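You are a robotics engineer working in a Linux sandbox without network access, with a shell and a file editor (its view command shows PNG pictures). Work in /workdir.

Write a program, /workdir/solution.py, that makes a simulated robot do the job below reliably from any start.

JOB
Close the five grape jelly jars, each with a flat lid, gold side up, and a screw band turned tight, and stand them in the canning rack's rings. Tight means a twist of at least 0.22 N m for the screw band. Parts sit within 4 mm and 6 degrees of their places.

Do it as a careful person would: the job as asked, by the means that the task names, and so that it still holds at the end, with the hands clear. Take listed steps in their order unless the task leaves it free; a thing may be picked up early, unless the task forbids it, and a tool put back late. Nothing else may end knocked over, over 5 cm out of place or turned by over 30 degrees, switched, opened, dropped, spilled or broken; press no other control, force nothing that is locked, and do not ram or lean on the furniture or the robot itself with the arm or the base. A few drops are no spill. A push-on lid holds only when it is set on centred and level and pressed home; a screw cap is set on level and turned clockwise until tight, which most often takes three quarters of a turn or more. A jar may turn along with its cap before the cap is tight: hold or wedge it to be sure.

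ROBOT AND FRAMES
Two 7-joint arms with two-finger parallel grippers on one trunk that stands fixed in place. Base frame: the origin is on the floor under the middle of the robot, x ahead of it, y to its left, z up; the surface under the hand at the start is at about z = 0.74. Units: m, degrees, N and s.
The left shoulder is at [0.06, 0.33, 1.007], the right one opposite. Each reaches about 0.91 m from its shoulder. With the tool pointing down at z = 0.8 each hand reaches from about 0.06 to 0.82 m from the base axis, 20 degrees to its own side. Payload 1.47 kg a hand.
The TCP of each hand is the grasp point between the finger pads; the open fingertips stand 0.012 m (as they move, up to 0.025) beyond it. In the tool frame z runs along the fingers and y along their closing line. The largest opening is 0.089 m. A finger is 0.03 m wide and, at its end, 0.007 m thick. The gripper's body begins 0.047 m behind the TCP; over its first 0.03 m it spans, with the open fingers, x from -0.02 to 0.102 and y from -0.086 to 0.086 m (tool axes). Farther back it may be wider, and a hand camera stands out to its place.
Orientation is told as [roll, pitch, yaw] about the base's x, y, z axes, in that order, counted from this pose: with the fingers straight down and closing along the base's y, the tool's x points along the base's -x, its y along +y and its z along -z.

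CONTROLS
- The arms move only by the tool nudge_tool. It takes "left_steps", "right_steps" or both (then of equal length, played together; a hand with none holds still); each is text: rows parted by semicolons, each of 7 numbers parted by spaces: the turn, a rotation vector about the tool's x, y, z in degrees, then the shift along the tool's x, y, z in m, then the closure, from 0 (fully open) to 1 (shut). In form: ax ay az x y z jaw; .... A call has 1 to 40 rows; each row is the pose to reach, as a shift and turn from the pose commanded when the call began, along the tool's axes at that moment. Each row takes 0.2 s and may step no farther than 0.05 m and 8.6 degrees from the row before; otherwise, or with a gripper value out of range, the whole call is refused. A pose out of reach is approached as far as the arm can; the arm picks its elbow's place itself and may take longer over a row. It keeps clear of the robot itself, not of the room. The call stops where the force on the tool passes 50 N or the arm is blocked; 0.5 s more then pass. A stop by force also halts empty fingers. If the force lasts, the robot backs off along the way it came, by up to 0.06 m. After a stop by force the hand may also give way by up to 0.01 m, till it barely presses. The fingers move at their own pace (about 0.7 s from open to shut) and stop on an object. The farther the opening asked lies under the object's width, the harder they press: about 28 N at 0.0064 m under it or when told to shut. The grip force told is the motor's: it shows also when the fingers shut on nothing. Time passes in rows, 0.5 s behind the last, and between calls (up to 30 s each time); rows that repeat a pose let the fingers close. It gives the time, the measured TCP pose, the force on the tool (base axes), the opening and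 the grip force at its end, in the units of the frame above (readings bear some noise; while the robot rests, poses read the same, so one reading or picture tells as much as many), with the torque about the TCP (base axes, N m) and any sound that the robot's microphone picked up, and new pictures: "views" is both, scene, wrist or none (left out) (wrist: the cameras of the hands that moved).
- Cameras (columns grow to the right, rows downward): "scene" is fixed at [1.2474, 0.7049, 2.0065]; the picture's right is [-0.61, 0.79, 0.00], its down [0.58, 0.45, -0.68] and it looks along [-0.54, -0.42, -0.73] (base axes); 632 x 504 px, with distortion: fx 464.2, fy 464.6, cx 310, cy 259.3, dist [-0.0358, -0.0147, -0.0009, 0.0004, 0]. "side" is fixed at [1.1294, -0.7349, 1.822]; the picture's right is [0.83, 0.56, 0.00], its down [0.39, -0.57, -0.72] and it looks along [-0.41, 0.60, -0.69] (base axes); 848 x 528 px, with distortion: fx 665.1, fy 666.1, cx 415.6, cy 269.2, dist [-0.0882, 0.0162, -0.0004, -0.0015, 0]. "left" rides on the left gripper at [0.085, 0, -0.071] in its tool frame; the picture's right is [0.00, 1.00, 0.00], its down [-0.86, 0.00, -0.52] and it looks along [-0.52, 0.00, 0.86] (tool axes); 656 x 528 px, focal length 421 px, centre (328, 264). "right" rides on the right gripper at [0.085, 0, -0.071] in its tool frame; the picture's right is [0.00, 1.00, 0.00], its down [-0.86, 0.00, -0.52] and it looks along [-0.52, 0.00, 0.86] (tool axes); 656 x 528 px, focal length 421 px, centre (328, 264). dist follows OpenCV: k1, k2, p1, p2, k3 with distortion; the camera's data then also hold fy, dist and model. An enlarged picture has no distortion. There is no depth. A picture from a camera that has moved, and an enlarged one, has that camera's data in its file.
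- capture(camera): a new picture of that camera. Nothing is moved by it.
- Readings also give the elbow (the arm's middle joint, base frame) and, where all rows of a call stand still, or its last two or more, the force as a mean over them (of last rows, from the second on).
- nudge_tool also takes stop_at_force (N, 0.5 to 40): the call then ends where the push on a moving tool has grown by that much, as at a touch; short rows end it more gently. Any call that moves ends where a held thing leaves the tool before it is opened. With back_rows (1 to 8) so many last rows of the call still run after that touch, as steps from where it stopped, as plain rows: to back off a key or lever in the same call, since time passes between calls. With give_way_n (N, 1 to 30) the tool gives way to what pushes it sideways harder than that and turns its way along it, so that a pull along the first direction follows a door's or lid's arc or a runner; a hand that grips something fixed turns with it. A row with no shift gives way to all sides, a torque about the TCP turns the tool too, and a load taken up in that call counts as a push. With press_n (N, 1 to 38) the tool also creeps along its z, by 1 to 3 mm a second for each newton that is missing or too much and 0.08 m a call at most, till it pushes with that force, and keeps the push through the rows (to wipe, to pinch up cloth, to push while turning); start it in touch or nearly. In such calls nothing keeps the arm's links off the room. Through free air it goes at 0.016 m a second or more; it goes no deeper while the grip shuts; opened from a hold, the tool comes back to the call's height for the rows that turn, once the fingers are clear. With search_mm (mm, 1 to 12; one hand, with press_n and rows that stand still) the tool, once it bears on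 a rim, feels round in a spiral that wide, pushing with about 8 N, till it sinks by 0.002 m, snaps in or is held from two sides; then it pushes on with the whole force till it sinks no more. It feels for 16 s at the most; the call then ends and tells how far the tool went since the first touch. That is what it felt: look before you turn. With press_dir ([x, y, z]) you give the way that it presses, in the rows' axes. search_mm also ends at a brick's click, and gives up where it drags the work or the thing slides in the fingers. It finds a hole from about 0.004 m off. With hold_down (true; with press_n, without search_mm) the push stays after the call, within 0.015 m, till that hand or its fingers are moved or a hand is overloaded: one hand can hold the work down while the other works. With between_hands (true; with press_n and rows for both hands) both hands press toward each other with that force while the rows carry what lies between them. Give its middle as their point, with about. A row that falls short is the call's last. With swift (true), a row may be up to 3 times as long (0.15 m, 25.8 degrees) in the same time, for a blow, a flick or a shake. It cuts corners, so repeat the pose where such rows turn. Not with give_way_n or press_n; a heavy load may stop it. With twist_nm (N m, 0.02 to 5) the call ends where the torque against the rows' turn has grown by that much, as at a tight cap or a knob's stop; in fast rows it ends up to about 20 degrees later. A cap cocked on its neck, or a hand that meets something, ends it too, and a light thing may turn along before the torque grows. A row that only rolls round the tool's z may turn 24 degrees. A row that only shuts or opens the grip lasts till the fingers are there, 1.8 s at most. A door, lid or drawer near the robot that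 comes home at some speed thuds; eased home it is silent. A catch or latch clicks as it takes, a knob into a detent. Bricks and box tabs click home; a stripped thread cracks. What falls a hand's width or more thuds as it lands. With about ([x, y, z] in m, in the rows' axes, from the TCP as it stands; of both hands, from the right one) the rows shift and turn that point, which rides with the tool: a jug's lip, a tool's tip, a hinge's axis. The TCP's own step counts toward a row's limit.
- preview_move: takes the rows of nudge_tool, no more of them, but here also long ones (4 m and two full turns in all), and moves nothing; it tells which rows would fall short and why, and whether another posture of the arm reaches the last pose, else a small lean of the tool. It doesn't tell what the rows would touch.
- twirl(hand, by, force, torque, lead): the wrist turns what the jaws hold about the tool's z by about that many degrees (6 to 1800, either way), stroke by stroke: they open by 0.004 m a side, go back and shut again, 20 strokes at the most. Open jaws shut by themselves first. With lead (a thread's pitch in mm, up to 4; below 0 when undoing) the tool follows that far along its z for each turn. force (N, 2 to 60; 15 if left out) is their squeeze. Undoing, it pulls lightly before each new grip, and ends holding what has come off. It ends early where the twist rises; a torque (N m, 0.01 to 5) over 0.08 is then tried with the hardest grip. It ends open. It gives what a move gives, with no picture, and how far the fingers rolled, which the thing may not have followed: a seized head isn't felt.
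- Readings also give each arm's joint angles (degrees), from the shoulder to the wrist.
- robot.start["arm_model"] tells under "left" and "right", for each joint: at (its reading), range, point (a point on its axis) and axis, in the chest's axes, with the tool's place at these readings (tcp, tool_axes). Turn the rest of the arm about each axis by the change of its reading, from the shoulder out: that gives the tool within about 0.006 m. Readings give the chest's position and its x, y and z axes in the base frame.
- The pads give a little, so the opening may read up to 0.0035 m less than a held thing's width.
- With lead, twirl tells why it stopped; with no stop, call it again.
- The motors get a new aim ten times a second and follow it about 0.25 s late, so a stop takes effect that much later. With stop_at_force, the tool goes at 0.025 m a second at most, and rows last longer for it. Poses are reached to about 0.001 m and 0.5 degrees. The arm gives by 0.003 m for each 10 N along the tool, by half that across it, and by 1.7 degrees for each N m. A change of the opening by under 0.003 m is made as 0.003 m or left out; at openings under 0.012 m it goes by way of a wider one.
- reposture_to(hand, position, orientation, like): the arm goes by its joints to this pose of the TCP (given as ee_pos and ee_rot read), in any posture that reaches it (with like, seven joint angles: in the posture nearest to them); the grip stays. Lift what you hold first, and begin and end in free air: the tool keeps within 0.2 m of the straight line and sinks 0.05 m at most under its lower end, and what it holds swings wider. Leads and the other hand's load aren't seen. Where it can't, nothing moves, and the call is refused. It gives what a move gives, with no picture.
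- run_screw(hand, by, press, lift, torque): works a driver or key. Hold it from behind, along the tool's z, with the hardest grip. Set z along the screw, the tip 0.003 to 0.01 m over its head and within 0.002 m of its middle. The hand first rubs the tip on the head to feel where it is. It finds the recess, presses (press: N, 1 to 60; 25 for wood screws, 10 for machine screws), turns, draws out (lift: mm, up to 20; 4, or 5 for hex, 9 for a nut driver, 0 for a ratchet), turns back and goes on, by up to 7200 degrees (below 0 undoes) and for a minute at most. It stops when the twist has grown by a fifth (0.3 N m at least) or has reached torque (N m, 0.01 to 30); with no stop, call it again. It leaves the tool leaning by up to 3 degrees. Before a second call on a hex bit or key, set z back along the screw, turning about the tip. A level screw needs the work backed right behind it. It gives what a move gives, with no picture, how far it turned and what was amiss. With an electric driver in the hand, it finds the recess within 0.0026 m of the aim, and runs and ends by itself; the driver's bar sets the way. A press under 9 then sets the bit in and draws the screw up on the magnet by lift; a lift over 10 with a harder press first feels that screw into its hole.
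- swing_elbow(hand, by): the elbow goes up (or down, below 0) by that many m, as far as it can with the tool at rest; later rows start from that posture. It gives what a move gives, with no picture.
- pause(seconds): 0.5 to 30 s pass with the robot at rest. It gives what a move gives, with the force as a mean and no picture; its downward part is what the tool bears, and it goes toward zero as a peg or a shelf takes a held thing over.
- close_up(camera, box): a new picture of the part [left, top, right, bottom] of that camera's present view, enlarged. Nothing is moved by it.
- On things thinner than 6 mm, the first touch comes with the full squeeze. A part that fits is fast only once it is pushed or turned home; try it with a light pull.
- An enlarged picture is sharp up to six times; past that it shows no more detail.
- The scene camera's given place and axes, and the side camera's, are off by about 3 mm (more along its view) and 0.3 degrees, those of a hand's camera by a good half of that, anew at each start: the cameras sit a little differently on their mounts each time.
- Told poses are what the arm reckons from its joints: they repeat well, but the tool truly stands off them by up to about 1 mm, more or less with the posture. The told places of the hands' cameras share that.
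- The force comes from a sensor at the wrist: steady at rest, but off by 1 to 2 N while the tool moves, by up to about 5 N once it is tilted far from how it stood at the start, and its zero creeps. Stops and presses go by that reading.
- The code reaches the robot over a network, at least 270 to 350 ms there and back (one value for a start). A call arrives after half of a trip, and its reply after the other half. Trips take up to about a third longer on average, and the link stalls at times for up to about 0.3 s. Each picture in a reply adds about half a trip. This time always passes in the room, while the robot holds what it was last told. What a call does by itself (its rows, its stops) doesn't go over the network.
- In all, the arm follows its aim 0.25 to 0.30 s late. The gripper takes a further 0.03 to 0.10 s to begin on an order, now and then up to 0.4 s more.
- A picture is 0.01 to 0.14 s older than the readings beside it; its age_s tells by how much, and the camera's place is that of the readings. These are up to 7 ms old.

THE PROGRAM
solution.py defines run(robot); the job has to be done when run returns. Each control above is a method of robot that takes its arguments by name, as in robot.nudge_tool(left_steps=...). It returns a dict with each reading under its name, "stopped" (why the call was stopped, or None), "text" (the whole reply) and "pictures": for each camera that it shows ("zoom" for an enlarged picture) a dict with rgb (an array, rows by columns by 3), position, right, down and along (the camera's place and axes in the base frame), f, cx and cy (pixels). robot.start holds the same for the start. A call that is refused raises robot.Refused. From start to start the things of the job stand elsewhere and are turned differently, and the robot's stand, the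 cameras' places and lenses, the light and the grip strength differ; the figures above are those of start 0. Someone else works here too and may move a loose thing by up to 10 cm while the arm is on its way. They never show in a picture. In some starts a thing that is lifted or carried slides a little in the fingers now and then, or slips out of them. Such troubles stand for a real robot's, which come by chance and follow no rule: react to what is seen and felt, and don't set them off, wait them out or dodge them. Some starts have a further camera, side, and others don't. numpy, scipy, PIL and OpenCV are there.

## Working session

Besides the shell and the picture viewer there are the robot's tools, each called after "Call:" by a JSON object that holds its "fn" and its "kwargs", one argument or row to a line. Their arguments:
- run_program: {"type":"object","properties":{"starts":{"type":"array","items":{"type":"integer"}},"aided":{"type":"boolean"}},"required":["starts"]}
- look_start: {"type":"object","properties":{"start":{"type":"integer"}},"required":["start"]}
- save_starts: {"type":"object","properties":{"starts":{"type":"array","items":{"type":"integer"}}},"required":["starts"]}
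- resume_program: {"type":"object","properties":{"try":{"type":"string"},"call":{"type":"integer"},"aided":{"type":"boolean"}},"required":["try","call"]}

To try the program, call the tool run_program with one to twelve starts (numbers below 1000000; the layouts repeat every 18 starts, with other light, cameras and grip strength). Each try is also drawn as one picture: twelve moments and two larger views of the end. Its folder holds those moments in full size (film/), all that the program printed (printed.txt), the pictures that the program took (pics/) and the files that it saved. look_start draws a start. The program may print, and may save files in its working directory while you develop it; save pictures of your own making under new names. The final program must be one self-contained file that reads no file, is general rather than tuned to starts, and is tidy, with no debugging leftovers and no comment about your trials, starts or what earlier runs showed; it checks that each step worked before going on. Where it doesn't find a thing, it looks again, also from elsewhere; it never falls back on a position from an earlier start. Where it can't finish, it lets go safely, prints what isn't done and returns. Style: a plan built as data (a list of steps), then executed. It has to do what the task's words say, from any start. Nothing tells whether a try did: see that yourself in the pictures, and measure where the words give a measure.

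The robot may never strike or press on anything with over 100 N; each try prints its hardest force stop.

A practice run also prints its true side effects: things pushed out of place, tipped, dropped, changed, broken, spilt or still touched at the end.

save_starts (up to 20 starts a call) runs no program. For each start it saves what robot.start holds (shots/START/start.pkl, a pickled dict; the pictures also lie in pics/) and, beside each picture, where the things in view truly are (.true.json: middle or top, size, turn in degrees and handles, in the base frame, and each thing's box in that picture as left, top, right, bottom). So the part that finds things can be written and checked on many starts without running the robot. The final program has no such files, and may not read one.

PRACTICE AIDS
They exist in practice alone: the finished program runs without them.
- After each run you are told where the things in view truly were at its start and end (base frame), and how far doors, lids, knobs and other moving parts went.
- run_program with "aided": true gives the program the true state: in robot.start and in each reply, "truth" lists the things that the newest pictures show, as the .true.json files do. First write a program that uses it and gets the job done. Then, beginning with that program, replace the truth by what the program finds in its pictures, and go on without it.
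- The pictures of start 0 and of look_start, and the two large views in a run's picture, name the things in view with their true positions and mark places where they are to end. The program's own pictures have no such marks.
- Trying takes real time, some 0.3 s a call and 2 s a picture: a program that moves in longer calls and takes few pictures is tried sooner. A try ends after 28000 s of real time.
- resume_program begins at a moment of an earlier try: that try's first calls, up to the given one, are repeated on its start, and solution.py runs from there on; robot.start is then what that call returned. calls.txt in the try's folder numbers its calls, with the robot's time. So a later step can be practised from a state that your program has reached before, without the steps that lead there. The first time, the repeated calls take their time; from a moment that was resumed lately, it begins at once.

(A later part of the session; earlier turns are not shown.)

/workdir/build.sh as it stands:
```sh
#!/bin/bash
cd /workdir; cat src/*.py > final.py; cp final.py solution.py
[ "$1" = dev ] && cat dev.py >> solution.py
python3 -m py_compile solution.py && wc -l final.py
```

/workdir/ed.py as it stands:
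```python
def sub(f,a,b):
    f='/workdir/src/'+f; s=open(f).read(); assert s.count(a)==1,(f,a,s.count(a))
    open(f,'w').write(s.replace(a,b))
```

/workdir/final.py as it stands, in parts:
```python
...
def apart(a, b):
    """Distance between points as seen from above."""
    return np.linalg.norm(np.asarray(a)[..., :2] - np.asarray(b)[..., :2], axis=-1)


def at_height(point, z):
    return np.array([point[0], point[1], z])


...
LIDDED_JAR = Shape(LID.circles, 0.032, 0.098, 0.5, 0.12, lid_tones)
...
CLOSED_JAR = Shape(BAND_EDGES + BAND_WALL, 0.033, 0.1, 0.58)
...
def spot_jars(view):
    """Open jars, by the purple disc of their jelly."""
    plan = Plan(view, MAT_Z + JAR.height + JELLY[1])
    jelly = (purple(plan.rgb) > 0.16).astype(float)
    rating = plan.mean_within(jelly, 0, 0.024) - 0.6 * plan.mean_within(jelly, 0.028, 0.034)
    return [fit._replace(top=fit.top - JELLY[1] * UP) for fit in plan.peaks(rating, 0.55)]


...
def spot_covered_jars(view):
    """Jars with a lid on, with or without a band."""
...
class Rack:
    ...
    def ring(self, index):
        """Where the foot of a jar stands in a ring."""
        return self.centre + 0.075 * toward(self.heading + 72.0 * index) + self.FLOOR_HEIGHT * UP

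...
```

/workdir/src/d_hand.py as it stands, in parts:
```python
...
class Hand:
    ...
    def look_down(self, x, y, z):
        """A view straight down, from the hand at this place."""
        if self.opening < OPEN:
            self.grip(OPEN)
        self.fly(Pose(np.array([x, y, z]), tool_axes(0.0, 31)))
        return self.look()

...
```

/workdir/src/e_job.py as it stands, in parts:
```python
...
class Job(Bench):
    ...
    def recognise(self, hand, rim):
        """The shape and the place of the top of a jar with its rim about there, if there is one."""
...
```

```bash
cd /workdir && cat src/d_hand.py
```

```text
# ------------------------------------------------------------------------------------- hands

OPEN = 0.089
TIP = 0.02
PAD_HALF_WIDTH = 0.016
TOOL_AT_ZERO = np.diag([-1.0, 1.0, -1.0])
CAMERA_PLACE = np.array([0.085, 0.0, -0.071])
CAMERA_AXES = np.array([[0.0, 1.0, 0.0], [-0.856, 0.0, -0.517], [-0.517, 0.0, 0.856]])
PAST_THE_LOAD = np.array([0.048, 0.0, 0.075])
TRAVEL_Z = 0.885
JAR_WEIGHT = 4.2
TOP_POSTURE = (0, -16, 0, 128, 0, 68, 0)
SIDE_POSTURE = (26, 40, 35, 135, -150, 80, 150)

Pose = namedtuple('Pose', 'position axes')
Load = namedtuple('Load', 'shape top axis')


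class Trouble(Exception):
    """A step did not work out."""


def shifted(pose, offset):
    return Pose(pose.position + offset, pose.axes)


def spin_and_lean(start, end):
    """The turn between poses, as a spin about the upright that never faces the robot, and a lean."""
    first, last = (heading_of(np.cross(UP, pose.axes[:, 1])) for pose in (start, end))
    spin = np.radians(last - first) * UP
    unspun = Rotation.from_rotvec(-spin).as_matrix() @ end.axes
    return spin, Rotation.from_matrix(start.axes.T @ unspun).as_rotvec()


def blend(start, end, share):
    spin, lean = Rotation.from_rotvec(share * np.array(spin_and_lean(start, end))).as_matrix()
    return Pose(start.position + share * (end.position - start.position), spin @ start.axes @ lean)


def turn_between(start, end):
    return np.degrees(np.linalg.norm(spin_and_lean(start, end), axis=1).sum())


def gripper_points(opening):
    """Points on the outside of the gripper, in the tool's frame."""
    half = opening / 2
    finger = [(x, half + thickness, z) for x in (-PAD_HALF_WIDTH, 0, PAD_HALF_WIDTH)
              for thickness, z in ((0, TIP), (0.0075, TIP), (0.014, TIP - 0.008), (0.014, -0.02))]
    knuckle = [(0, half + 0.013, -0.028), (0, half + 0.03, -0.045), (0, 0.086, -0.06)]
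    body = [(0.02, 0.05, -0.047), (-0.02, 0.05, -0.047), (0.073, 0.013, -0.066),
            (0.106, 0.013, -0.066), (-0.056, 0.03, -0.082), (-0.056, 0.03, -0.12),
            (-0.05, 0.05, -0.16), (-0.09, 0.03, -0.2), (-0.12, 0.03, -0.25)]
    one_side = np.array(finger + knuckle + body)
    return np.r_[one_side, one_side * [1, -1, 1]]


class Hand:
    """One arm with its gripper, its camera and what it holds."""

    def __init__(self, robot, name):
        self.robot = robot
        self.name = name
        self.side = 1 if name == 'left' else -1
        self.shoulder = np.array(robot.start['chest position']) + [0.06, 0.33 * self.side, 0]
        self.lens = {key: robot.start['pictures'][name][key] for key in ('f', 'cx', 'cy')}
        self.picture_size = np.array(robot.start['pictures'][name]['rgb'].shape[1::-1])
        self.reply = robot.start
        self.opening = OPEN
        self.mount = np.zeros(6)
        self.load = None
        self.clamped = 0.0
        self.weight = 0.0
        self.sideways = False

    def reading(self, key):
        return np.array(self.reply[f'{self.name}_{key}'])

    @property
    def pose(self):
        turn = Rotation.from_euler('xyz', self.reading('ee_rot'), degrees=True)
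        return Pose(self.reading('ee_pos'), turn.as_matrix() @ TOOL_AT_ZERO)

    def bearing(self, point):
        return heading_of(point - self.shoulder)

    def stretch(self, pose):
        """How far the wrist is from the shoulder with the tool at this pose."""
        flange = pose.position - 0.247 * pose.axes[:, 2] - self.shoulder
        along = flange @ pose.axes[:, 2]
        return np.hypot(along, np.linalg.norm(flange - along * pose.axes[:, 2]) - 0.076)

    def reaches(self, pose):
        return 0.26 < self.stretch(pose) < 0.635

    def outline(self, opening=None):
        """Points on the gripper and on what it holds, in the tool's frame."""
        if self.load is None:
            return gripper_points(opening or self.opening)
        shape, top, axis = self.load
        rim = shape.radius * toward(np.arange(0, 360, 30.0)) @ swing(UP, axis).T
        return np.r_[gripper_points(2 * shape.radius), top + rim - shape.height * axis]

    def balls(self):
        """Balls that cover the fingers and what they hold, in the base frame."""
        half = float(self.reading('width')) / 2 + 0.008
        balls = [(0, side * half, z, 0.019) for side in (-1, 1) for z in (0.01, -0.005, -0.02)]
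        if self.load:
            shape, top, axis = self.load
            balls += [(*(top - depth * axis), shape.radius + 0.003)
                      for depth in np.arange(0, shape.height, 0.016)]
        balls = np.array(balls)
        return np.c_[self.pose.position + balls[:, :3] @ self.pose.axes.T, balls[:, 3]]

    def play(self, rows, **options):
        """Plays rows of (turn, shift) along the tool's axes; tells why they stopped, if so."""
        jaw = np.clip(1 - self.opening / OPEN, 0, 1)
        text = ';'.join(' '.join(f'{value:.5f}' for value in (*turn, *shift, jaw))
                        for turn, shift in rows)
        self.reply = self.robot.nudge_tool(**{f'{self.name}_steps': text}, **options)
        return self.reply['stopped']

    def follow(self, poses, step, **options):
        """Goes through the poses by steps of at most this length; tells why it stopped, if so."""
        track = [self.pose]
        for pose in poses:
            start = track[-1]
            count = int(max(np.linalg.norm(pose.position - start.position) / step,
                            turn_between(start, pose) / 7.5)) + 1
            track += [blend(start, pose, (k + 1) / count) for k in range(count)]
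        track = track[1:-1] + [blend(track[-2], track[-1], 0.7), track[-1]]
        for first in range(0, len(track), 40):
            position, axes = self.pose
            rows = [(Rotation.from_matrix(axes.T @ pose.axes).as_rotvec(degrees=True),
                     axes.T @ (pose.position - position)) for pose in track[first:first + 40]]
            stopped = self.play(rows, **options)
            if stopped:
                return stopped
        return None

    def move(self, *poses, step=0.04, **options):
        """A move through free air, which has to arrive."""
        stopped = self.follow(poses, step, **options)
        self.check_load()
        if stopped:
            raise Trouble(f'the {self.name} hand was stopped: {stopped}')
        if np.linalg.norm(self.pose.position - poses[-1].position) > 0.008:
            raise Trouble(f'the {self.name} hand did not reach its aim')

    def settle(self, pose):
        """A short, slow move that ends over the pose as exactly as the arm can."""
        for _ in range(4):
            self.move(pose, step=0.008)
            if apart(self.pose.position, pose.position) < 0.0004:
                break

    def feel_toward(self, pose, force, step=0.005):
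        """A slow move that ends at a touch; tells whether there was one."""
        stopped = self.follow([pose], step, stop_at_force=force)
        self.check_load()
        return bool(stopped)

    def lower(self, pose, past, force=3.0):
        """Lowers the load to a little past a pose; how far over it it came to rest, if it did."""
        if not self.feel_toward(shifted(pose, -past * UP), force, step=0.0015):
            return None
        return self.pose.position[2] - pose.position[2]

    def travel(self, goal):
        """Goes to a pose over the tops of the jars."""
        start, outline = self.pose, self.outline()
        if apart(start.position, goal.position) < 0.015 and turn_between(start, goal) < 12:
            self.move(goal, step=0.02)
            return
        shares = np.linspace(0, 1, int(turn_between(start, goal) / 25) + 2)
        self.move(*(raised(blend(start, goal, share), outline, TRAVEL_Z) for share in shares), goal)

    def carry(self, goal, posts):
        """Carries the load low; a jar stops at a touch, or where its weight leaves the hand."""
        guard = {} if self.load.shape in (LID, BAND) else {'stop_at_force': 3.2}
        self.move(*plan_carry(self, goal, posts), step=0.025, **guard)

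    def fly(self, goal):
        """Takes the empty hand up and on to a high pose, with the arm in its usual posture."""
        if self.pose.position[2] < 0.96:
            high = nearer = Pose(at_height(self.pose.position, 0.97), self.pose.axes)
            while self.stretch(nearer) > 0.64 and apart(nearer.position, high.position) < 0.15:
                nearer = shifted(nearer, -0.01 * toward(self.bearing(high.position)))
            self.follow([high, nearer], step=0.02)
            if self.pose.position[2] < 0.93:
                raise Trouble(f'the {self.name} hand does not come up')
        self.reposture(goal, TOP_POSTURE)

    def park(self):
        self.fly(Pose(np.array([0.42, 0.43 * self.side, 1.02]), tool_axes(0.0, 10)))

    def rise(self, height):
        self.move(shifted(self.pose, height * UP), step=0.02)

    def grip(self, opening):
        """Sets the fingers and gives the opening that they reached."""
        self.opening = opening
        self.play([(np.zeros(3), np.zeros(3))])
        return float(self.reading('width'))

    def clamps(self, least, most):
        """Whether the fingers press on something with a width between these."""
        return least < self.reading('width') < most and self.reading('grip_force') > 2.5

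    def close_on(self, shape, spare=0.0025):
        """Grips a part, a thin lid with no more than a moderate force; tells the width."""
        for opening in (0.056, 0.0525, 0.049) if shape is LID else (0.0,):
            self.clamped = self.grip(opening)
            if self.reading('grip_force') > 10:
                break
        if not self.clamps(2 * shape.radius - 0.0045, 2 * shape.radius + spare):
            raise Trouble(f'the {self.name} fingers did not close on their part')
        return self.clamped

    def check_load(self):
        """Notices a grip that has given way, and keeps hold of a load that is still there."""
        if self.load and not self.clamps(self.clamped - 0.002, self.clamped + 0.002):
            self.clamped = self.grip(self.opening)
            if not self.clamps(0.054, 0.07):
                self.load = None
            raise Trouble(f'something slipped in the {self.name} hand')

    def take(self, shape, part, pose):
        """Brings the fingers down round a part, grips it, lifts it a little and weighs it."""
        self.opening = 2 * shape.radius + 0.014
        self.travel(raised(pose, self.outline(), part.top[2] + 0.012, part.axis))
        if self.feel_toward(pose, force=6):
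            if self.pose.position[2] - pose.position[2] > 0.004:
                raise Trouble('the fingers came down on something')
            self.rise(0.002)
        unladen = self.reading('wrist_force')[2]
        self.close_on(shape)
        self.hold(shape, part)
        self.load = self.load._replace(top=self.load.top * [1, 0, 1])
        self.ease_up()
        self.weight = unladen - self.reading('wrist_force')[2]
        if shape not in (LID, BAND) and self.weight < JAR_WEIGHT / 2:
            raise Trouble('the jar did not come along')

    def ease_up(self):
        """Lifts the load a little, so slowly that it comes free without a jerk."""
        self.move(shifted(self.pose, 0.015 * UP), step=0.0015)

    def let_go(self):
        width = float(self.reading('width'))
        self.load = None
        self.grip(min(width + 0.014, OPEN))

    def roll(self, angle, row, lead, **options):
        """Turns clockwise about the tool's axis, following a thread of this lead."""
        angles = np.linspace(0, angle, int(abs(angle) / row) + 2)[1:]
        return self.play([(a * UP, a / 360 * lead * UP) for a in angles], **options)

    def reposture(self, pose, posture):
        """Goes by the joints to a pose in free air, or to one near it, in about this posture."""
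        turn = Rotation.from_matrix(pose.axes @ TOOL_AT_ZERO).as_euler('xyz', degrees=True)
        for offset in ([0, 0, 0], [0.01, 0, 0.01], [0, 0.02 * self.side, 0.02], [0.03, 0, 0.03]):
            position = pose.position + offset
            try:
                self.reply = self.robot.reposture_to(hand=self.name, position=position.tolist(),
                                                     orientation=turn.tolist(), like=list(posture))
            except self.robot.Refused:
                continue
            self.sideways = posture is SIDE_POSTURE
            if np.linalg.norm(self.pose.position - position) < 0.01:
                return
            break
        raise Trouble(f'the {self.name} arm did not reach its posture')

    def look(self):
        return View(self.robot.capture(camera=self.name)['pictures'][self.name], self.mount)

    def look_down(self, x, y, z):
        """A view straight down, from the hand at this place."""
        if self.opening < OPEN:
            self.grip(OPEN)
        self.fly(Pose(np.array([x, y, z]), tool_axes(0.0, 31)))
        return self.look()

    def zoom(self, point, size):
        """An enlarged view of a field of this size round a point."""
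        position, axes = self.pose
        local = CAMERA_AXES @ (axes.T @ (point - position) - CAMERA_PLACE)
        scale = self.lens['f'] / max(local[2], 0.03)
        half = np.minimum(scale * size / 2 * self.picture_size / self.picture_size[1],
                          self.picture_size / 2)
        middle = np.array([self.lens['cx'], self.lens['cy']]) + scale * local[:2]
        middle = np.clip(middle, half, self.picture_size - half)
        box = [int(value) for value in (*(middle - half), *(middle + half))]
        return View(self.robot.close_up(camera=self.name, box=box)['pictures']['zoom'], self.mount)

    def measure(self, shape, guess, lean=17.0):
        """The exact place of a part from a close look, or None where it isn't near the guess."""
        fit = fit_part(self.zoom(guess.top, 0.1), shape, guess, lean)
        return fit if fit.score >= shape.least_score else None

    def measure_load(self):
        """Sees how the held part lies in the fingers now."""
        before = self.held()
        fit = self.measure(self.load.shape, before)
        if fit is not None:
            turned = angle_between(fit.axis, before.axis) > 1.0
            self.hold(self.load.shape, fit if turned else fit._replace(axis=before.axis))

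    def held(self):
        """Where the top of the held part is, and its axis, in the base frame."""
        position, axes = self.pose
        return Fit(position + axes @ self.load.top, axes @ self.load.axis)

    def hold(self, shape, part):
        position, axes = self.pose
        self.load = Load(shape, axes.T @ (part.top - position), axes.T @ part.axis)

    def placing(self, top, heading, axis=UP):
        """The pose with this heading that has the held part's top there, and its axis so."""
        axes = tool_axes(heading)
        axes = swing(axes @ self.load.axis, axis) @ axes
        return Pose(top - axes @ self.load.top, axes)


def solve_mount(sightings):
    """A camera's mounting error from (view, fit) pairs of one part, and the misfit left."""
    def misfits(unknown):
        turn = Rotation.from_rotvec(unknown[3:6]).as_matrix()
        rows = [unknown[:3] + view.told_axes @ (fit.top - view.origin) @ turn
                - view.told_axes @ (unknown[6:] - view.origin) for view, fit in sightings]
        return np.array(rows)

    def weighted(unknown):
        return np.r_[(misfits(unknown) / [3e-4, 3e-4, 6e-4]).ravel(), unknown[:6] / 0.003]

    start = np.r_[np.zeros(6), sightings[0][1].top]
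    unknown = least_squares(weighted, start, x_scale=1e-3).x
    return unknown[:6], np.abs(misfits(unknown)).max()


# ---------------------------------------------------------------------------------- planning

GRASP_TILTS = (0, 10, 20, 30, 40, 50)

Grasp = namedtuple('Grasp', 'pose heading tilt')


def clearance(points, posts):
    """The least gap between points and upright posts, given as rows of x, y, top and radius."""
    sideways = apart(points[:, None], posts) - posts[:, 3]
    return np.maximum(sideways, points[:, None, 2] - posts[:, 2]).min(initial=1.0)


def raised(pose, outline, z, along=UP):
    """The pose, lifted if need be so that no point of the outline is lower than z."""
    lowest = pose.position[2] + (outline @ pose.axes[2]).min()
    return shifted(pose, max(z - lowest, 0) * along / along[2])


def grip_offset(shape, tilt):
    """Where the middle of a part's top lies in the tool's frame when it is gripped at a tilt."""
    sin, cos = np.sin(np.radians(tilt)), np.cos(np.radians(tilt))
    axis = np.array([sin, 0, -cos])
    if shape in (JAR, LIDDED_JAR):
        return min(0.03, (0.038 - 0.03 * sin) / cos) * axis
    if shape is CLOSED_JAR:
        return min(0.008 + 0.016 * sin, (0.038 - 0.033 * sin) / cos) * axis
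    across = -0.009 * min(tilt / 30, 1)
    tips_below_middle = (0.0048 + 0.003 * sin) if shape is LID else 0.004
    along = TIP - (tips_below_middle - (across + PAD_HALF_WIDTH) * sin) / cos
    return np.array([across, 0, along]) + shape.height / 2 * axis


def plan_grasp(hand, shape, part, posts, tilts=GRASP_TILTS, spurned=()):
    """The way to have the fingers round a part that is in reach and best clears the posts."""
    outline = gripper_points(2 * shape.radius + 0.014)
    upright = swing(UP, part.axis)
    options = []
    for tilt in tilts:
        for turn in range(-90, 91, 10):
            heading = hand.bearing(part.top) + turn
            axes = upright @ tool_axes(heading, tilt)
            pose = Pose(part.top - axes @ grip_offset(shape, tilt), axes)
            above = raised(shifted(pose, 0.06 * UP), outline, TRAVEL_Z)
            if hand.reaches(pose) and hand.reaches(above):
                gap = clearance(pose.position + outline @ axes.T, posts)
                again = sum(abs(heading - other) < 25 for other in spurned)
                uneven = abs(axes[2, 1]) * (5 if shape is LID else 1)
                cost = 0.02 * tilt + 0.004 * abs(turn) - 100 * min(gap, 0.016) + again + uneven
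                options.append((cost, Grasp(pose, heading, tilt)))
    if not options:
        raise Trouble(f'a part is out of the {hand.name} hand\'s reach')
    return min(options, key=lambda option: option[0])[1]


def plan_carry(hand, goal, posts):
    """Poses that take the load to the goal just over what is in the way, round it if lower."""
    start, outline = hand.pose, hand.outline()
    count = int(max(apart(goal.position, start.position) / 0.02, turn_between(start, goal) / 6)) + 2
    shares = np.linspace(0, 1, count)
    line = [blend(start, goal, share) for share in shares]
    across = np.cross(UP, goal.position - start.position)
    front = min(start.position[0], goal.position[0]) - 0.005
    routes = []
    for bow in np.arange(-0.6, 0.61, 0.1):
        poses = [Pose(at_height(pose.position + bow * np.sin(np.pi * share) * across, 0), pose.axes)
                 for pose, share in zip(line, shares)]
        heights = []
        for pose in poses:
            points = pose.position + outline @ pose.axes.T
            over = apart(points[:, None], posts) < posts[:, 3] + 0.01
            ground = np.where(over, posts[:, 2], MAT_Z).max(axis=1, initial=MAT_Z)
            heights.append((ground - points[:, 2]).max() + 0.014)
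        heights[0] = max(heights[0], start.position[2])
        heights[-1] = max(heights[-1], goal.position[2])
        heights = ndimage.maximum_filter1d(heights, 5)
        poses = [shifted(pose, height * UP) for pose, height in zip(poses, heights)]
        faults = sum(pose.position[0] < front or hand.stretch(pose) > 0.642 for pose in poses)
        routes.append((faults + heights.mean() + 0.02 * abs(bow), poses))
    return min(routes, key=lambda route: route[0])[1] + [goal]
```

```bash
cd /workdir && cat src/e_job.py
```

```text
# ------------------------------------------------------------------------------- the workbench

JAR_COUNT = 5
LID_SEAT = 0.002
BAND_SEAT = 0.0105
TIGHT_SEAT = 0.004
NO_JAR, JAR_OPEN, LID_ON, LID_CENTRED, BAND_ON, BAND_TIGHT, RACKED = range(7)

Kind = namedtuple('Kind', 'name shape spot used_at viewpoints')
PART_VIEWPOINTS = ((0.54, -0.14), (0.56, 0.0), (0.5, -0.28), (0.66, -0.12), (0.46, 0.1))
JAR_VIEWPOINTS = ((0.58, 0.43), (0.52, 0.3), (0.68, 0.52), (0.48, 0.55), (0.5, 0.1))
JARS = Kind('jar', JAR, spot_jars, JAR_OPEN, JAR_VIEWPOINTS)
LIDS = Kind('lid', LID, spot_lids, LID_ON, PART_VIEWPOINTS)
BANDS = Kind('band', BAND, spot_bands, BAND_ON, PART_VIEWPOINTS)


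class Bench:
    """What is known about the table, and the ways to look at things on it and to handle them."""

    def __init__(self, robot):
        self.left, self.right = Hand(robot, 'left'), Hand(robot, 'right')
        self.loose = {JARS: [], LIDS: [], BANDS: []}
        self.homes = {}
        self.failed_grasps = []
        self.rack = None
        self.filled = []
        self.place = None
        self.jar = None
        self.stage = NO_JAR

    def jar_tops(self):
        """The tops of the jars in the rack and of the jar at work."""
        tops = [self.rack.ring(index) + CLOSED_JAR.height * UP for index in self.filled]
        return tops + ([self.jar.top + BAND_SEAT * UP] if self.jar else [])

    def posts(self, without=None):
        """All that is known to stand on the table, as rows of x, y, top and radius."""
        posts = [(*top, 0.034) for top in self.jar_tops()]
        for kind, parts in self.loose.items():
            posts += [(*(part.top + 0.003 * UP), kind.shape.radius + 0.001) for part in parts]
        if without is not None:
            posts = [post for post in posts if apart(post, without) > 0.025]
        if self.rack:
            posts += [(*(self.rack.centre + 0.033 * UP), Rack.RADIUS + 0.001)]
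            posts += [(*point, 0.012) for point in self.rack.handles()]
        return np.array(posts).reshape(-1, 4)

    def balls(self, hand):
        """What blocks this hand's view: its fingers, its load and the jars."""
        tops = self.jar_tops() + [jar.top for jar in self.loose[JARS]]
        jars = [(*(top - depth * UP), 0.036) for top in tops for depth in (0.015, 0.045, 0.075)]
        return np.r_[hand.balls(), np.reshape(jars, (-1, 4))]

    # Finding and measuring

    def survey(self, hand, *kinds):
        """Looks down from one place after another until all loose parts of these kinds show."""
        found = {kind: [] for kind in kinds}
        in_the_way = np.reshape([(*top, 0.02) for top in self.jar_tops()], (-1, 4))
        for x, y in kinds[0].viewpoints:
            view = hand.look_down(x, y, 1.17)
            for kind, parts in found.items():
                for part in kind.spot(view):
                    beyond = part.top + 0.03 * unit(part.top - view.origin)
                    if (in_sight(view, beyond[None], in_the_way)[0]
                            and all(apart(part.top, other.top) > 0.04 for other in parts)):
                        parts.append(part)
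            if all(len(parts) + len(self.filled) + (self.stage >= kind.used_at) >= JAR_COUNT
                   for kind, parts in found.items()):
                break
        self.loose.update(found)

    def find_rack(self, hand):
        """Looks down on the rack from close by, and from higher up where it isn't seen there."""
        viewpoints = [(0.56, 0.14, 1.17), (0.6, 0.04, 1.12), (0.62, 0.24, 1.12)]
        if self.rack:
            viewpoints.insert(0, (*(self.rack.centre[:2] - [0.06, 0]), 0.99))
        for viewpoint in viewpoints:
            view = hand.look_down(*viewpoint)
            rack = fit_rack(view, self.rack, self.balls(hand)) if self.rack else None
            if rack is None or rack.score < RACK_SURE:
                rack = spot_rack(view, self.balls(hand))
            if rack.score > RACK_FOUND:
                self.rack = rack.numbered_like(self.rack) if self.rack else rack
                return
        raise Trouble('the rack is not to be seen')

    def choose_work_place(self):
        """A bare spot in front of the rack where both hands have room."""
        for offset in ((-0.17, 0.0), (-0.2, 0.05), (-0.14, -0.05)):
            view = self.left.look_down(*(self.rack.centre[:2] + offset), 1.08)
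            points, room = bare_table(view, self.rack)
            points, room = points[::4, ::4].reshape(-1, 3), room[::4, ::4].ravel()
            posts = self.posts()
            needed = np.where(posts[:, 2] > 0.82, 0.09, 0.05) + posts[:, 3]
            spare = (apart(points[:, None], posts) - needed).min(axis=1)
            fitting = ((room > 0.042) & (spare > -0.012) & (points[:, 0] < self.rack.centre[0])
                       & (apart(points, self.right.shoulder) < 0.69))
            merit = (np.minimum(room, 0.06) + np.minimum(spare, 0.01)
                     - 0.1 * np.abs(points[:, 0] - 0.46) - 0.05 * np.abs(points[:, 1] - 0.12))
            if fitting.any():
                return points[fitting][merit[fitting].argmax()]
        raise Trouble('there is no free place to work at')

    def see_on_jar(self, hand, shape, seat, lean=17.0):
        """The place of a part that should lie this far over the work jar's rim, or None."""
        return hand.measure(shape, Fit(self.jar.top + seat * UP), lean)

    def note_jar(self, point):
        self.jar = Fit(at_height(point, self.jar.top[2]))

    # Taking and setting down

    def pick(self, hand, kind, near):
        """Takes the loose part of this kind that lies nearest to a point; tells the grasp."""
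        parts = self.loose[kind]
        if not parts:
            raise Trouble(f'no {kind.name} is to be seen')
        guess = min(parts, key=lambda part: apart(part.top, near))
        self.homes[kind.shape] = guess
        grasp = self.fetch(hand, kind.shape, guess)
        parts[:] = [other for other in parts if other is not guess]
        return grasp

    def fetch(self, hand, shape, guess, tilts=GRASP_TILTS):
        """Looks closely at a part, grips it and lifts it a little; tells the grasp."""
        posts = self.posts(without=guess.top)
        spurned = [heading for top, heading in self.failed_grasps if apart(top, guess.top) < 0.025]
        grasp = plan_grasp(hand, shape, guess, posts, tilts, spurned)
        try:
            hand.opening = OPEN
            hand.travel(Pose(guess.top + 0.06 * UP, grasp.pose.axes))
            part = hand.measure(shape, guess)
            if part is None:
                raise Trouble('a part is not where it was seen')
            if angle_between(part.axis, UP) < 3:
                part = part._replace(axis=UP)
            grasp = plan_grasp(hand, shape, part, posts, tilts, spurned)
            hand.take(shape, part, grasp.pose)
        except Trouble:
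            self.failed_grasps.append((guess.top, grasp.heading))
            raise
        return grasp

    def set_down(self, hand, part, heading):
        """Sets the load down so, with the hand in reach, clear of things and near a heading."""
        outline, posts = hand.outline(), self.posts(without=part.top)
        options = []
        for turn in range(-90, 91, 10):
            pose = hand.placing(part.top, hand.bearing(part.top) + turn, part.axis)
            if hand.reaches(pose):
                gap = clearance(pose.position + outline[:48] @ pose.axes.T, posts)
                swerve = abs(hand.bearing(part.top) + turn - heading) + abs(turn)
                options.append((0.003 * swerve - 100 * min(gap, 0.02), pose))
        if not options:
            raise Trouble(f'the {hand.name} hand cannot reach the place')
        pose = min(options, key=lambda option: option[0])[1]
        hand.carry(shifted(pose, 0.03 * UP), posts)
        if hand.feel_toward(shifted(pose, 0.012 * UP), force=5):
            raise Trouble('something is in the way of setting a part down')
        if hand.lower(pose, past=0.06) is None:
            raise Trouble('a part did not come to rest')
        hand.let_go()
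        hand.rise(0.08)

    def line_up(self, hand, under, seat):
        """Measures the load and the work jar's top from one pose; the pose that stacks them."""
        heading = hand.bearing(self.jar.top) + 45
        guess = Fit(self.jar.top + seat * UP)
        axes = hand.placing(guess.top, heading).axes
        hand.carry(Pose(guess.top - axes @ PAST_THE_LOAD, axes), self.posts())
        hand.measure_load()
        below = fit_part(hand.zoom(guess.top, 0.09), under, guess, lean=0)
        if below.score < under.least_score:
            raise Trouble('the jar is not to be seen as it was left')
        self.note_jar(below.top)
        return hand.placing(at_height(below.top, guess.top[2] + hand.load.shape.height), heading)


# --------------------------------------------------------------------------------------- job

THREAD_LEAD = 0.006
TIGHT_TWIST = 0.45
LEAST_TWIST = 0.3
FLUSH_WIDTH = 0.0608
HOLD_HEADING = 12.0
STROKE = 104.0


class Job(Bench):
    """The steps of the job. Each ends with a check, and raises Trouble where that fails."""

    def get_ready(self):
        """Turns both hands so that their cameras look at the table from its far side."""
        for hand in (self.left, self.right):
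            hand.fly(Pose(np.array([0.45, 0.4 * hand.side, 1.08]), tool_axes(0.0, 10)))

    def find_parts(self):
        self.survey(self.right, LIDS, BANDS)
        self.right.park()
        if not self.loose[BANDS]:
            raise Trouble('no band is to be seen')

    def find_jars_and_rack(self):
        self.survey(self.left, JARS)
        self.find_rack(self.left)
        self.left.park()

    def calibrate(self, hand):
        """Measures how a hand's camera sits, by looking at one band from several sides."""
        if not self.loose[BANDS]:
            self.find_parts()
        shoulders = np.array([self.left.shoulder, self.right.shoulder])
        band = min(self.loose[BANDS], key=lambda part: apart(part.top, shoulders).max())
        sightings = []
        for turn, tilt, distance in ((-90, 10, 0.11), (-90, -10, 0.13), (0, 0, 0.1), (0, 25, 0.1),
                                     (90, -10, 0.13), (90, 10, 0.11)):
            axes = tool_axes(hand.bearing(band.top) + turn, tilt)
            hand.travel(Pose(band.top - distance * axes[:, 2], axes))
            view = hand.zoom(band.top, 0.1)
            fit = fit_part(view, BAND, band)
            if fit.score > BAND.least_score:
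                sightings.append((view, fit))
                band = fit
        hand.park()
        if len(sightings) < 5:
            raise Trouble('the band did not show from all sides')
        mount, misfit = solve_mount(sightings)
        if misfit > 0.0015:
            raise Trouble('the views of the band do not agree')
        hand.mount = mount

    def bring_jar(self):
        """Stands the next open jar at the work place."""
        hand = self.left
        self.survey(hand, JARS)
        if self.place is None or all(apart(jar.top, self.place) > 0.1 for jar in self.loose[JARS]):
            self.place = self.choose_work_place()
        grasp = self.pick(hand, JARS, self.place)
        rim = Fit(self.place + JAR.height * UP)
        self.set_down(hand, rim, grasp.heading)
        jar = hand.measure(JAR, rim)
        if jar is None or abs(jar.top[2] - rim.top[2]) > 0.006:
            raise Trouble('the jar does not stand at the work place')
        self.jar = Fit(at_height(jar.top, rim.top[2]))
        self.find_rack(hand)
        hand.park()

    def lay_lid(self):
        """Lays a lid on the work jar."""
        hand = self.right
        self.survey(hand, LIDS, BANDS)
        self.pick(hand, LIDS, self.jar.top)
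        pose = self.line_up(hand, JAR, 0.0)
        hand.move(shifted(pose, 0.018 * UP), step=0.015)
        hand.settle(shifted(pose, 0.011 * UP))
        if hand.lower(pose, past=0.005, force=2.5) is None:
            raise Trouble('the jar is not under the lid')
        hand.let_go()
        hand.rise(0.06)
        lid = self.see_on_jar(hand, LID, LID_SEAT)
        if lid is None or apart(lid.top, self.jar.top) > 0.008:
            raise Trouble('the lid does not lie on the jar')

    def centre_lid(self):
        """Brings the lid flush with the neck, by closing the fingers on both from two sides."""
        hand = self.right
        flush = [self.pinch_neck(hand, turn) < FLUSH_WIDTH for turn in (-45, 45)]
        hand.rise(0.05)
        lid = self.see_on_jar(hand, LID, LID_SEAT)
        if lid is None:
            raise Trouble('the lid does not lie on the jar')
        if not all(flush) or apart(lid.top, self.jar.top) > 0.004:
            self.lift_lid(hand, lid, 45 if flush[1] else -45)
            raise Trouble('the lid had caught on the rim')
        self.note_jar(lid.top)

    def pinch_neck(self, hand, turn):
        """Closes the fingers on lid and neck and opens them again; tells the width they had."""
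        axes = tool_axes(hand.bearing(self.jar.top) + turn)
        pose = Pose(self.jar.top + (TIP - 0.006) * UP, axes)
        hand.opening = 0.082
        hand.travel(shifted(pose, 0.02 * UP))
        if hand.feel_toward(pose, force=6):
            raise Trouble('the fingers came down on the jar')
        width = hand.close_on(LID, spare=0.008)
        hand.let_go()
        return width

    def lift_lid(self, hand, lid, turn):
        """Takes a lid that lies askew off the work jar, with the fingertips just over the rim."""
        axes = tool_axes(hand.bearing(self.jar.top) + turn)
        for height in (0.0, 0.001, 0.002):
            pose = Pose(at_height(lid.top, self.jar.top[2] + TIP + height), axes)
            hand.take(LID, lid, pose)
            if hand.weight < JAR_WEIGHT / 2:
                hand.rise(0.04)
                hand.measure_load()
                return
            hand.lower(pose, past=0.005)
            hand.let_go()

    def set_band(self):
        """Sets a band level on the work jar's neck."""
        hand = self.right
        if not self.loose[BANDS]:
            self.survey(hand, LIDS, BANDS)
        self.pick(hand, BANDS, self.jar.top)
        for _ in range(4):
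            pose = self.line_up(hand, LID, LID_SEAT)
            hand.move(shifted(pose, 0.015 * UP), step=0.015)
            hand.settle(shifted(pose, 0.004 * UP))
            if hand.lower(pose, past=0.017, force=4) is None:
                hand.measure_load()
            height = hand.held().top[2] - self.jar.top[2] - BAND_SEAT
            if height < -0.006:
                raise Trouble('the jar is not under the band')
            if height < 0.004:
                break
            hand.ease_up()
        else:
            raise Trouble('the band does not go over the lid')
        hand.let_go()
        hand.rise(0.06)
        band = self.see_on_jar(hand, CLOSED_JAR, BAND_SEAT)
        if band is None or not self.seated(band):
            raise Trouble('the band does not sit on the neck')
        self.note_jar(band.top)

    def seated(self, band):
        return band.top[2] < self.jar.top[2] + BAND_SEAT + 0.004 and angle_between(band.axis, UP) < 4

    def tighten_band(self):
        """Screws the band tight with the left hand while the right hand holds the jar."""
        hand = self.left
        self.hold_jar()
        hand.opening = 2 * BAND.radius + 0.011
        hand.travel(Pose(self.jar.top + 0.07 * UP, tool_axes(HOLD_HEADING)))
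        band = self.see_on_jar(hand, CLOSED_JAR, 0.008)
        if band is None:
            raise Trouble('the band is not to be seen on the jar')
        twist = self.screw_down(hand, band)
        hand.rise(0.06)
        tight = self.see_on_jar(hand, CLOSED_JAR, TIGHT_SEAT)
        hand.park()
        self.release_jar()
        if twist < LEAST_TWIST:
            raise Trouble('the band did not come tight')
        if tight is None or tight.top[2] > self.jar.top[2] + TIGHT_SEAT + 0.004:
            raise Trouble('the band is tight but not down on the jar')

    def hold_jar(self):
        """Takes hold of the work jar from the side, low enough to leave the band free."""
        hand = self.right
        axes = tool_axes(HOLD_HEADING, 83)
        pose = Pose(self.jar.top - 0.041 * UP - 0.008 * axes[:, 2], axes)
        before = shifted(pose, -0.08 * axes[:, 2])
        hand.opening = OPEN
        hand.fly(Pose(np.array([0.45, -0.1, 1.0]), tool_axes(20.0)))
        hand.reposture(shifted(before, [0, -0.08, 0.17]), SIDE_POSTURE)
        hand.move(before, step=0.03)
        guess = Fit(self.jar.top + BAND_SEAT * UP)
        band = fit_part(hand.zoom(guess.top, 0.1), CLOSED_JAR, guess, lean=7)
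        if band.score < 0.42 or apart(band.top, guess.top) > 0.006:
            raise Trouble('the jar is not to be seen as it was left')
        if hand.feel_toward(pose, force=8):
            raise Trouble('the fingers met something on their way round the jar')
        hand.close_on(JAR)

    def screw_down(self, hand, band):
        """Turns the band stroke by stroke until it is tight; tells the twist that was reached."""
        start = Pose(band.top + 0.003 * UP, tool_axes(HOLD_HEADING + STROKE / 2))
        hand.move(shifted(start, 0.03 * UP), step=0.02)
        if hand.feel_toward(start, force=6):
            raise Trouble('the fingers came down on the band')
        turned = twist = 0.0
        while twist < 0.2 and turned < 900:
            hand.move(shifted(start, -min(turned / 360, 1.2) * THREAD_LEAD * UP))
            rest = hand.reading('torque')[2]
            hand.close_on(BAND)
            stopped = hand.roll(STROKE, 6.5, THREAD_LEAD, twist_nm=0.25)
            stroke = turn_between(start, hand.pose)
            turned += max(stroke, 30)
            twist = hand.reading('torque')[2] - rest
            for _ in range(8 if stopped or twist > 0.15 else 0):
                if twist >= TIGHT_TWIST:
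                    break
                hand.roll(1.9, 1.0, 0.0)
                twist = max(twist, hand.reading('torque')[2] - rest)
            hand.let_go()
            if twist < 0.2:
                hand.roll(-stroke, 22.0, 0.0)
        return twist

    def release_jar(self):
        """Lets go of the work jar and takes the holding hand back up."""
        hand = self.right
        hand.grip(OPEN)
        if hand.pose.position[2] < 0.9:
            back = shifted(hand.pose, -0.08 * hand.pose.axes[:, 2])
            hand.move(back, step=0.02)
            hand.move(shifted(back, [0, -0.08, 0.17]))
        hand.reposture(Pose(np.array([0.43, -0.3, 1.02]), tool_axes(10.0)), TOP_POSTURE)

    def rack_jar(self):
        """Stands the closed jar in the free ring that is farthest from the work place."""
        hand = self.left
        self.find_rack(hand)
        free = [index for index in range(JAR_COUNT) if index not in self.filled]
        index = max(free, key=lambda k: apart(self.rack.ring(k), self.place))
        top = self.rack.ring(index) + CLOSED_JAR.height * UP
        aim = plan_grasp(hand, CLOSED_JAR, Fit(top), self.posts(without=self.jar.top))
        jar = self.jar._replace(top=self.jar.top + TIGHT_SEAT * self.jar.axis)
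        self.fetch(hand, CLOSED_JAR, jar, tilts=[aim.tilt])
        over = hand.placing(top + (Rack.RING_HEIGHT + 0.012) * UP, aim.heading)
        hand.carry(over, self.posts(without=self.jar.top))
        for offset in ((0, 0, 0), *(0.0025 * toward(np.arange(0, 360, 90.0)))):
            rack = fit_rack(hand.look(), self.rack, self.balls(hand))
            if rack.score < RACK_FOUND:
                raise Trouble('the rack is not where it was seen')
            self.rack = rack
            hand.measure_load()
            top = self.rack.ring(index) + CLOSED_JAR.height * UP
            pose = hand.placing(top + offset, aim.heading)
            hand.settle(shifted(pose, (Rack.RING_HEIGHT + 0.004) * UP))
            height = hand.lower(pose, past=0.008)
            if height is not None and height < 0.008:
                break
            hand.move(shifted(pose, (Rack.RING_HEIGHT + 0.012) * UP), step=0.005)
        else:
            raise Trouble('the jar does not go down into its ring')
        hand.let_go()
        hand.rise(0.06)
        jar = hand.measure(CLOSED_JAR, Fit(top))
        if jar is None or self.ring_of(jar) != index:
            raise Trouble('the jar does not stand in its ring')
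        self.filled.append(index)
        self.jar = None

    def ring_of(self, jar):
        """The ring in which a closed jar stands, or None."""
        for index in range(JAR_COUNT):
            miss = jar.top - self.rack.ring(index) - CLOSED_JAR.height * UP
            if np.linalg.norm(miss) < 0.007 and angle_between(jar.axis, UP) < 3:
                return index
        return None

    def check_rack(self):
        """Looks at each ring once more; a jar that doesn't stand in it is due again."""
        self.find_rack(self.left)
        for index in sorted(self.filled):
            rim = self.rack.ring(index) + JAR.height * UP
            shape, part = self.recognise(self.left, rim)
            if shape is not CLOSED_JAR or self.ring_of(part) != index:
                self.filled.remove(index)
                self.jar, self.stage = Fit(rim), BAND_TIGHT
                raise Trouble('a jar does not show in its ring')

    def clear_hands(self):
        """Puts back what a hand still holds, and takes both hands up and aside."""
        for hand in (self.left, self.right):
            if hand.load:
                self.put_back(hand)
            hand.let_go()
            if hand.sideways:
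                self.release_jar()
            hand.park()

    # After a setback

    def put_back(self, hand):
        """Takes a load, which may hang lower now, back to where it lay or else straight down."""
        shape, top, axis = hand.load
        hand.load = Load(shape, top - (top - TIP * UP) @ axis * axis, axis)
        home = self.homes.get(shape, Fit(self.place + shape.height * UP))
        for _ in range(2):
            if hand.load:
                with suppress(Trouble):
                    hand.ease_up()
                    self.set_down(hand, home, hand.bearing(home.top))
        if hand.load:
            hand.feel_toward(Pose(at_height(hand.pose.position, TABLE_Z), hand.pose.axes), force=3)

    def recover(self):
        """Frees the hands, and finds out anew where things are and how far the work jar is."""
        self.clear_hands()
        self.loose[LIDS], self.loose[BANDS] = [], []
        if self.rack:
            self.find_rack(self.left)
        shape, part = self.find_work_jar(self.left) if self.jar else (None, None)
        self.left.park()
        in_place = part is not None and apart(part.top, self.place) < 0.015
        if shape is CLOSED_JAR and self.stage == BAND_TIGHT:
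            self.jar = Fit(part.top - TIGHT_SEAT * part.axis, part.axis)
            if self.ring_of(part) is not None:
                self.filled.append(self.ring_of(part))
                self.jar, self.stage = None, NO_JAR
        elif shape is CLOSED_JAR:
            self.note_jar(part.top)
            self.stage = BAND_ON
            if not (in_place and self.seated(part)):
                self.lift_band(part)
                raise Trouble('the band had to come off again')
        elif shape is LIDDED_JAR:
            self.stage = LID_ON
            if not in_place:
                self.note_jar(part.top)
                self.fetch(self.left, LIDDED_JAR, part)
                self.note_jar(self.place)
                raise Trouble('the jar has to go back to the work place')
            self.note_jar((part.top + self.jar.top) / 2)
        elif in_place and angle_between(part.axis, UP) < 3:
            self.note_jar(part.top)
            self.stage = JAR_OPEN
        else:
            self.jar, self.stage = None, NO_JAR

    def find_work_jar(self, hand):
        """What the top of the work jar looks like now, and its place; an open one may be missed."""
        racked = [self.rack.ring(index) for index in self.filled]
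        last_seen = [self.jar.top]
        for offset in ((-0.05, 0.0), (0.08, 0.03), (-0.02, -0.12), (-0.02, 0.14)):
            view = hand.look_down(*(self.place[:2] + offset), 1.17)
            tops = [jar.top for jar in spot_covered_jars(view) + spot_jars(view)
                    if all(apart(jar.top, ring) > 0.02 for ring in racked)]
            tops.sort(key=lambda top: apart(top, self.jar.top))
            if tops and apart(tops[0], self.jar.top) > 0.03:
                tops = last_seen + tops
            for top in tops + last_seen:
                shape, part = self.recognise(hand, at_height(top, self.jar.top[2]))
                if shape in (LIDDED_JAR, CLOSED_JAR) or shape and apart(top, self.jar.top) < 0.03:
                    return shape, part
            last_seen = []
        if self.stage == BAND_TIGHT:
            raise Trouble('the closed jar is not to be seen standing')
        return None, None

    def recognise(self, hand, rim):
        """The shape and the place of the top of a jar with its rim about there, if there is one."""
        poses = [Pose(rim + 0.075 * UP, tool_axes(hand.bearing(rim), tilt)) for tilt in (10, 30, 50)]
        poses = [pose for pose in poses if hand.reaches(pose)]
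        if not poses:
            return None, None
        hand.opening = OPEN
        hand.travel(poses[0])
        view = hand.zoom(rim, 0.11)
        band = fit_part(view, CLOSED_JAR, Fit(rim + BAND_SEAT * UP), lean=30)
        if band.score > CLOSED_JAR.least_score:
            return CLOSED_JAR, band
        fits = [(shape, fit_part(view, shape, Fit(rim), lean=30)) for shape in (LIDDED_JAR, JAR)]
        shape, fit = max(fits, key=lambda pair: pair[1].score - pair[0].least_score)
        return (shape, fit) if fit.score > shape.least_score + 0.05 else (None, None)

    def lift_band(self, band):
        """Takes the band off the work jar; where its thread has caught, the jar comes along."""
        hand = self.right
        self.fetch(hand, BAND, band)
        if hand.weight > JAR_WEIGHT / 2:
            hand.load = hand.load._replace(shape=CLOSED_JAR)
            self.note_jar(self.place)


# -------------------------------------------------------------------------------------- plan

TRIES = 8

Step = namedtuple('Step', 'title action jar stage', defaults=(None, None))


def make_plan(job):
    """The steps in their order; those on a jar name the stage that they bring it to."""
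    plan = [Step('get ready', job.get_ready),
            Step('find the lids and bands', job.find_parts),
            Step('find the jars and the rack', job.find_jars_and_rack),
            Step('calibrate the right camera', lambda: job.calibrate(job.right)),
            Step('calibrate the left camera', lambda: job.calibrate(job.left))]
    for jar in range(1, JAR_COUNT + 1):
        plan += [Step(f'bring jar {jar} to the work place', job.bring_jar, jar, JAR_OPEN),
                 Step(f'lay a lid on jar {jar}', job.lay_lid, jar, LID_ON),
                 Step(f'centre the lid of jar {jar}', job.centre_lid, jar, LID_CENTRED),
                 Step(f'set a band on jar {jar}', job.set_band, jar, BAND_ON),
                 Step(f'tighten the band of jar {jar}', job.tighten_band, jar, BAND_TIGHT),
                 Step(f'stand jar {jar} in the rack', job.rack_jar, jar, RACKED)]
    return plan + [Step('check the rack', job.check_rack),
                   Step('take the hands clear', job.clear_hands)]


def run(robot):
    job = Job(robot)
    plan = make_plan(job)
    finished, setbacks, upset = set(), Counter(), False

    def still_to_do():
        reached = (len(job.filled) + 1, job.stage)
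        return [step for step in plan
                if ((step.jar, step.stage) > reached if step.jar else step.title not in finished)]

    while (steps := still_to_do()) and setbacks[steps[0].title] < TRIES:
        step = steps[0]
        try:
            if upset:
                job.recover()
                upset = False
                continue
            step.action()
            finished.add(step.title)
            job.stage = (step.stage or NO_JAR) % RACKED
        except (Trouble, robot.Refused) as trouble:
            print(f'Setback at "{step.title}": {trouble}')
            setbacks[step.title] += 1
            upset = True
    if steps:
        try:
            job.clear_hands()
        except (Trouble, robot.Refused) as trouble:
            print(f'The hands could not be taken clear: {trouble}')
        print('Not done:', '; '.join(step.title for step in steps))
    else:
        print('All five jars are closed tight and stand in the rack.')
```

```bash
cd /workdir && cat > /tmp/p1.py <<'EOF'
from ed import sub
sub('e_job.py', '''        racked = [self.rack.ring(index) for index in self.filled]
        last_seen = [self.jar.top]
        for offset in ((-0.05, 0.0), (0.08, 0.03), (-0.02, -0.12), (-0.02, 0.14)):
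            view = hand.look_down(*(self.place[:2] + offset), 1.17)
            tops = [jar.top for jar in spot_covered_jars(view) + spot_jars(view)
                    if all(apart(jar.top, ring) > 0.02 for ring in racked)]
            tops.sort(key=lambda top: apart(top, self.jar.top))
            if tops and apart(tops[0], self.jar.top) > 0.03:
                tops = last_seen + tops
            for top in tops + last_seen:
                shape, part = self.recognise(hand, at_height(top, self.jar.top[2]))
                if shape in (LIDDED_JAR, CLOSED_JAR) or shape and apart(top, self.jar.top) < 0.03:
                    return shape, part
            last_seen = []
''', '''        last = self.jar.top
        for offset in ((-0.05, 0.0), (0.08, 0.03), (-0.02, -0.12), (-0.02, 0.14)):
            view = hand.look_down(*(self.place[:2] + offset), 1.17)
            tops = [jar.top for jar in spot_jars(view) if apart(jar.top, last) < 0.03]
            tops += [jar.top for jar in spot_covered_jars(view)
                     if all(apart(jar.top, self.rack.ring(index)) > 0.02 for index in self.filled)]
            if all(apart(top, last) > 0.03 for top in tops):
                tops.append(last)
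            for top in sorted(tops, key=lambda top: apart(top, last)):
                shape, part = self.recognise(hand, at_height(top, last[2]))
                if shape in (LIDDED_JAR, CLOSED_JAR) or (shape and apart(top, last) < 0.03):
                    return shape, part
''')
EOF
PYTHONPATH=/workdir python3 /tmp/p1.py && ./build.sh dev && cat dev.py && awk 'length>100{print FILENAME": "FNR": "length}' src/*.py
```

```text
1499 final.py


# ======== development logging (not part of the final program) ========
import time as _time, pickle as _pickle, traceback as _tb
np.set_printoptions(legacy='1.25', suppress=True, linewidth=220)
_S = {'truth': {}, 'n': 0, 'log': open('log.txt', 'w'), 'last': None, 'clock': 0}
def _log(*a): print(*a, file=_S['log'], flush=True)
class _Proxy:
    def __init__(s, r): s._r = r; s.start = r.start; s.Refused = r.Refused; s._note(r.start)
    def _note(s, rep):
        if rep.get('truth'):
            _S['last'] = rep['truth']
    def __getattr__(s, name):
        f = getattr(s._r, name)
        def call(**kw):
            _S['n'] += 1
            t0 = _time.time()
            try: rep = f(**kw); _S['tc'] = _S.get('tc', 0) + _time.time() - t0
            except s._r.Refused as e:
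                _log(_S['n'], name, 'REFUSED', e); raise
            s._note(rep)
            h = kw.get('hand') or ('left' if 'left_steps' in kw else 'right' if 'right_steps' in kw else None)
            if h and h + '_ee_pos' in rep:
                ex = {k: v for k, v in rep.items() if 'joints allow' not in k and not k.startswith(('left_', 'right_', 'chest')) and k not in ('text', 'pictures', 'truth', 'clock') and v is not None}
                opt = {k: v for k, v in kw.items() if k in ('stop_at_force', 'twist_nm', 'press_n')}
                _S['clock'] = rep['clock']
                _log(_S['n'], name[:5], h[0], len(kw.get(h + '_steps', '').split(';')), opt or '', 't', rep['clock'], *[str(rep.get(h + '_' + k)).replace(' ', '') for k in ('ee_pos', 'ee_rot', 'wrist_force')], 'tz', rep[h + '_torque'][2], 'w', rep[h + '_width'], rep[h + '_grip_force'], str([round(a) for a in rep[h + '_joint angles']]).replace(' ', ''), 'r%.0f' % (_time.time() - t0), {k[-12:]: str(v)[:110] for k, v in ex.items()} or '')
            return rep
        return call
_fit_part, _fit_rack, _solve_mount, _run, _make_plan = fit_part, fit_rack, solve_mount, run, make_plan
def _near(name, p):
    T = [t for t in (_S['last'] or []) if name in t['name']]
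    return min(T, key=lambda t: np.linalg.norm(np.array(t['centre']) - p)) if T else None
def fit_part(view, shape, guess, lean=17.0):
    f = _fit_part(view, shape, guess, lean)
    name = 'jar' if shape is JAR else 'lid' if shape in (LID, LIDDED_JAR) else 'band'
    h = {'jar': .048, 'lid': .002, 'band': .0085}[name]; c = f.top - h * f.axis; t = _near(name, c)
    _log('   fit' if lean else '   lvl', _S['n'], name, f.top.round(4), 'tilt', angle_between(f.axis, UP).round(1), 'score', round(float(f.score), 2), 'moved', ((f.top - guess.top) * 1e3).round(1), *(('ERR', ((c - t['centre']) * 1e3).round(1), t['tilt']) if t else ()))
    im = view.rgb.astype(np.uint8).copy(); T = swing(UP, f.axis); P, _ = shape.outline((view.origin - f.top) @ T)
    for p in view.project(f.top + P @ T.T): cv2.circle(im, tuple(int(v) for v in np.rint(np.clip(p, -999, 1999) * 16)), 20, (255, 0, 0), -1, cv2.LINE_AA, 4)
    cv2.putText(im, '%d %s %.2f' % (_S['n'], name, f.score), (5, 50), 0, 1, (0, 255, 255), 2)
    cv2.imwrite('fit_%04d.jpg' % _S['n'], im[..., ::-1])
    return f
def fit_rack(view, guess, balls, evidence=None):
    r = _fit_rack(view, guess, balls, evidence)
    if evidence is None:
        t = _near('rack', r.centre)
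        _log('   rack', _S['n'], r.centre.round(4), round(float(r.heading), 1), 'score', round(float(r.score), 2), 'moved', ((r.centre - guess.centre) * 1e3).round(1), *(('ERR', ((r.centre - at_height(t['centre'], .74)) * 1e3).round(1), round(float((r.heading - t['yaw'] + 90) % 360 - 180), 1)) if t else ()))
        im = view.rgb.astype(np.uint8).copy(); P = r.wires()[0]
        for p in view.project(P[in_sight(view, P, balls)]): cv2.circle(im, tuple(int(v) for v in np.rint(p * 16)), 14, (255, 0, 0), -1, cv2.LINE_AA, 4)
        cv2.putText(im, '%d rack %.2f' % (_S['n'], r.score), (5, 30), 0, 1, (0, 0, 255), 2)
        cv2.imwrite('fit_%04d.jpg' % _S['n'], im[..., ::-1])
    return r
def solve_mount(s):
    m, e = _solve_mount(s); _log('   mount', (m[:3] * 1e3).round(1), np.degrees(m[3:]).round(2), 'misfit', round(e * 1e3, 2)); return m, e
_Trouble_init = Trouble.__init__
def _tinit(s, *a): _log('!!!! TROUBLE', _S['n'], *a); _Trouble_init(s, *a)
Trouble.__init__ = _tinit
_survey = Bench.survey
def _sv(s, hand, *k):
    _survey(s, hand, *k); _log('   survey', _S['n'], *[(x.name, [tuple((p.top[:2] * 1e3).round().astype(int)) for p in s.loose[x]]) for x in k])
Bench.survey = _sv
_rec = Job.recover
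def _rc(s):
    _log('== RECOVER call', _S['n'], 'stage', s.stage); _rec(s); _log('   recovered stage', s.stage, s.jar)
Job.recover = _rc
def make_plan(job):
    def wrap(st):
        def act():
            _log('==', st.title, 'call', _S['n'], 'real', round(_time.time() - _S['t0']), 'in calls', round(_S.get('tc', 0))); return st.action()
        return st._replace(action=act)
    return [wrap(s) for s in _make_plan(job)]
def run(robot):
    _S['t0'] = _time.time(); r = _Proxy(robot)
    try: _run(r)
    except Exception: _log(_tb.format_exc()); print(_tb.format_exc()[-600:])
    rep = r.capture(camera='scene')
    for t in rep.get('truth') or []: _log('END', t['name'], t['centre'], t['yaw'], t['tilt'])
    print('calls', _S['n'], 'clock', _S['clock'], 'real', round(_time.time() - _S['t0']))
src/b_vision.py: 197: 101
src/d_hand.py: 30: 101
src/e_job.py: 333: 101
src/e_job.py: 540: 101
```

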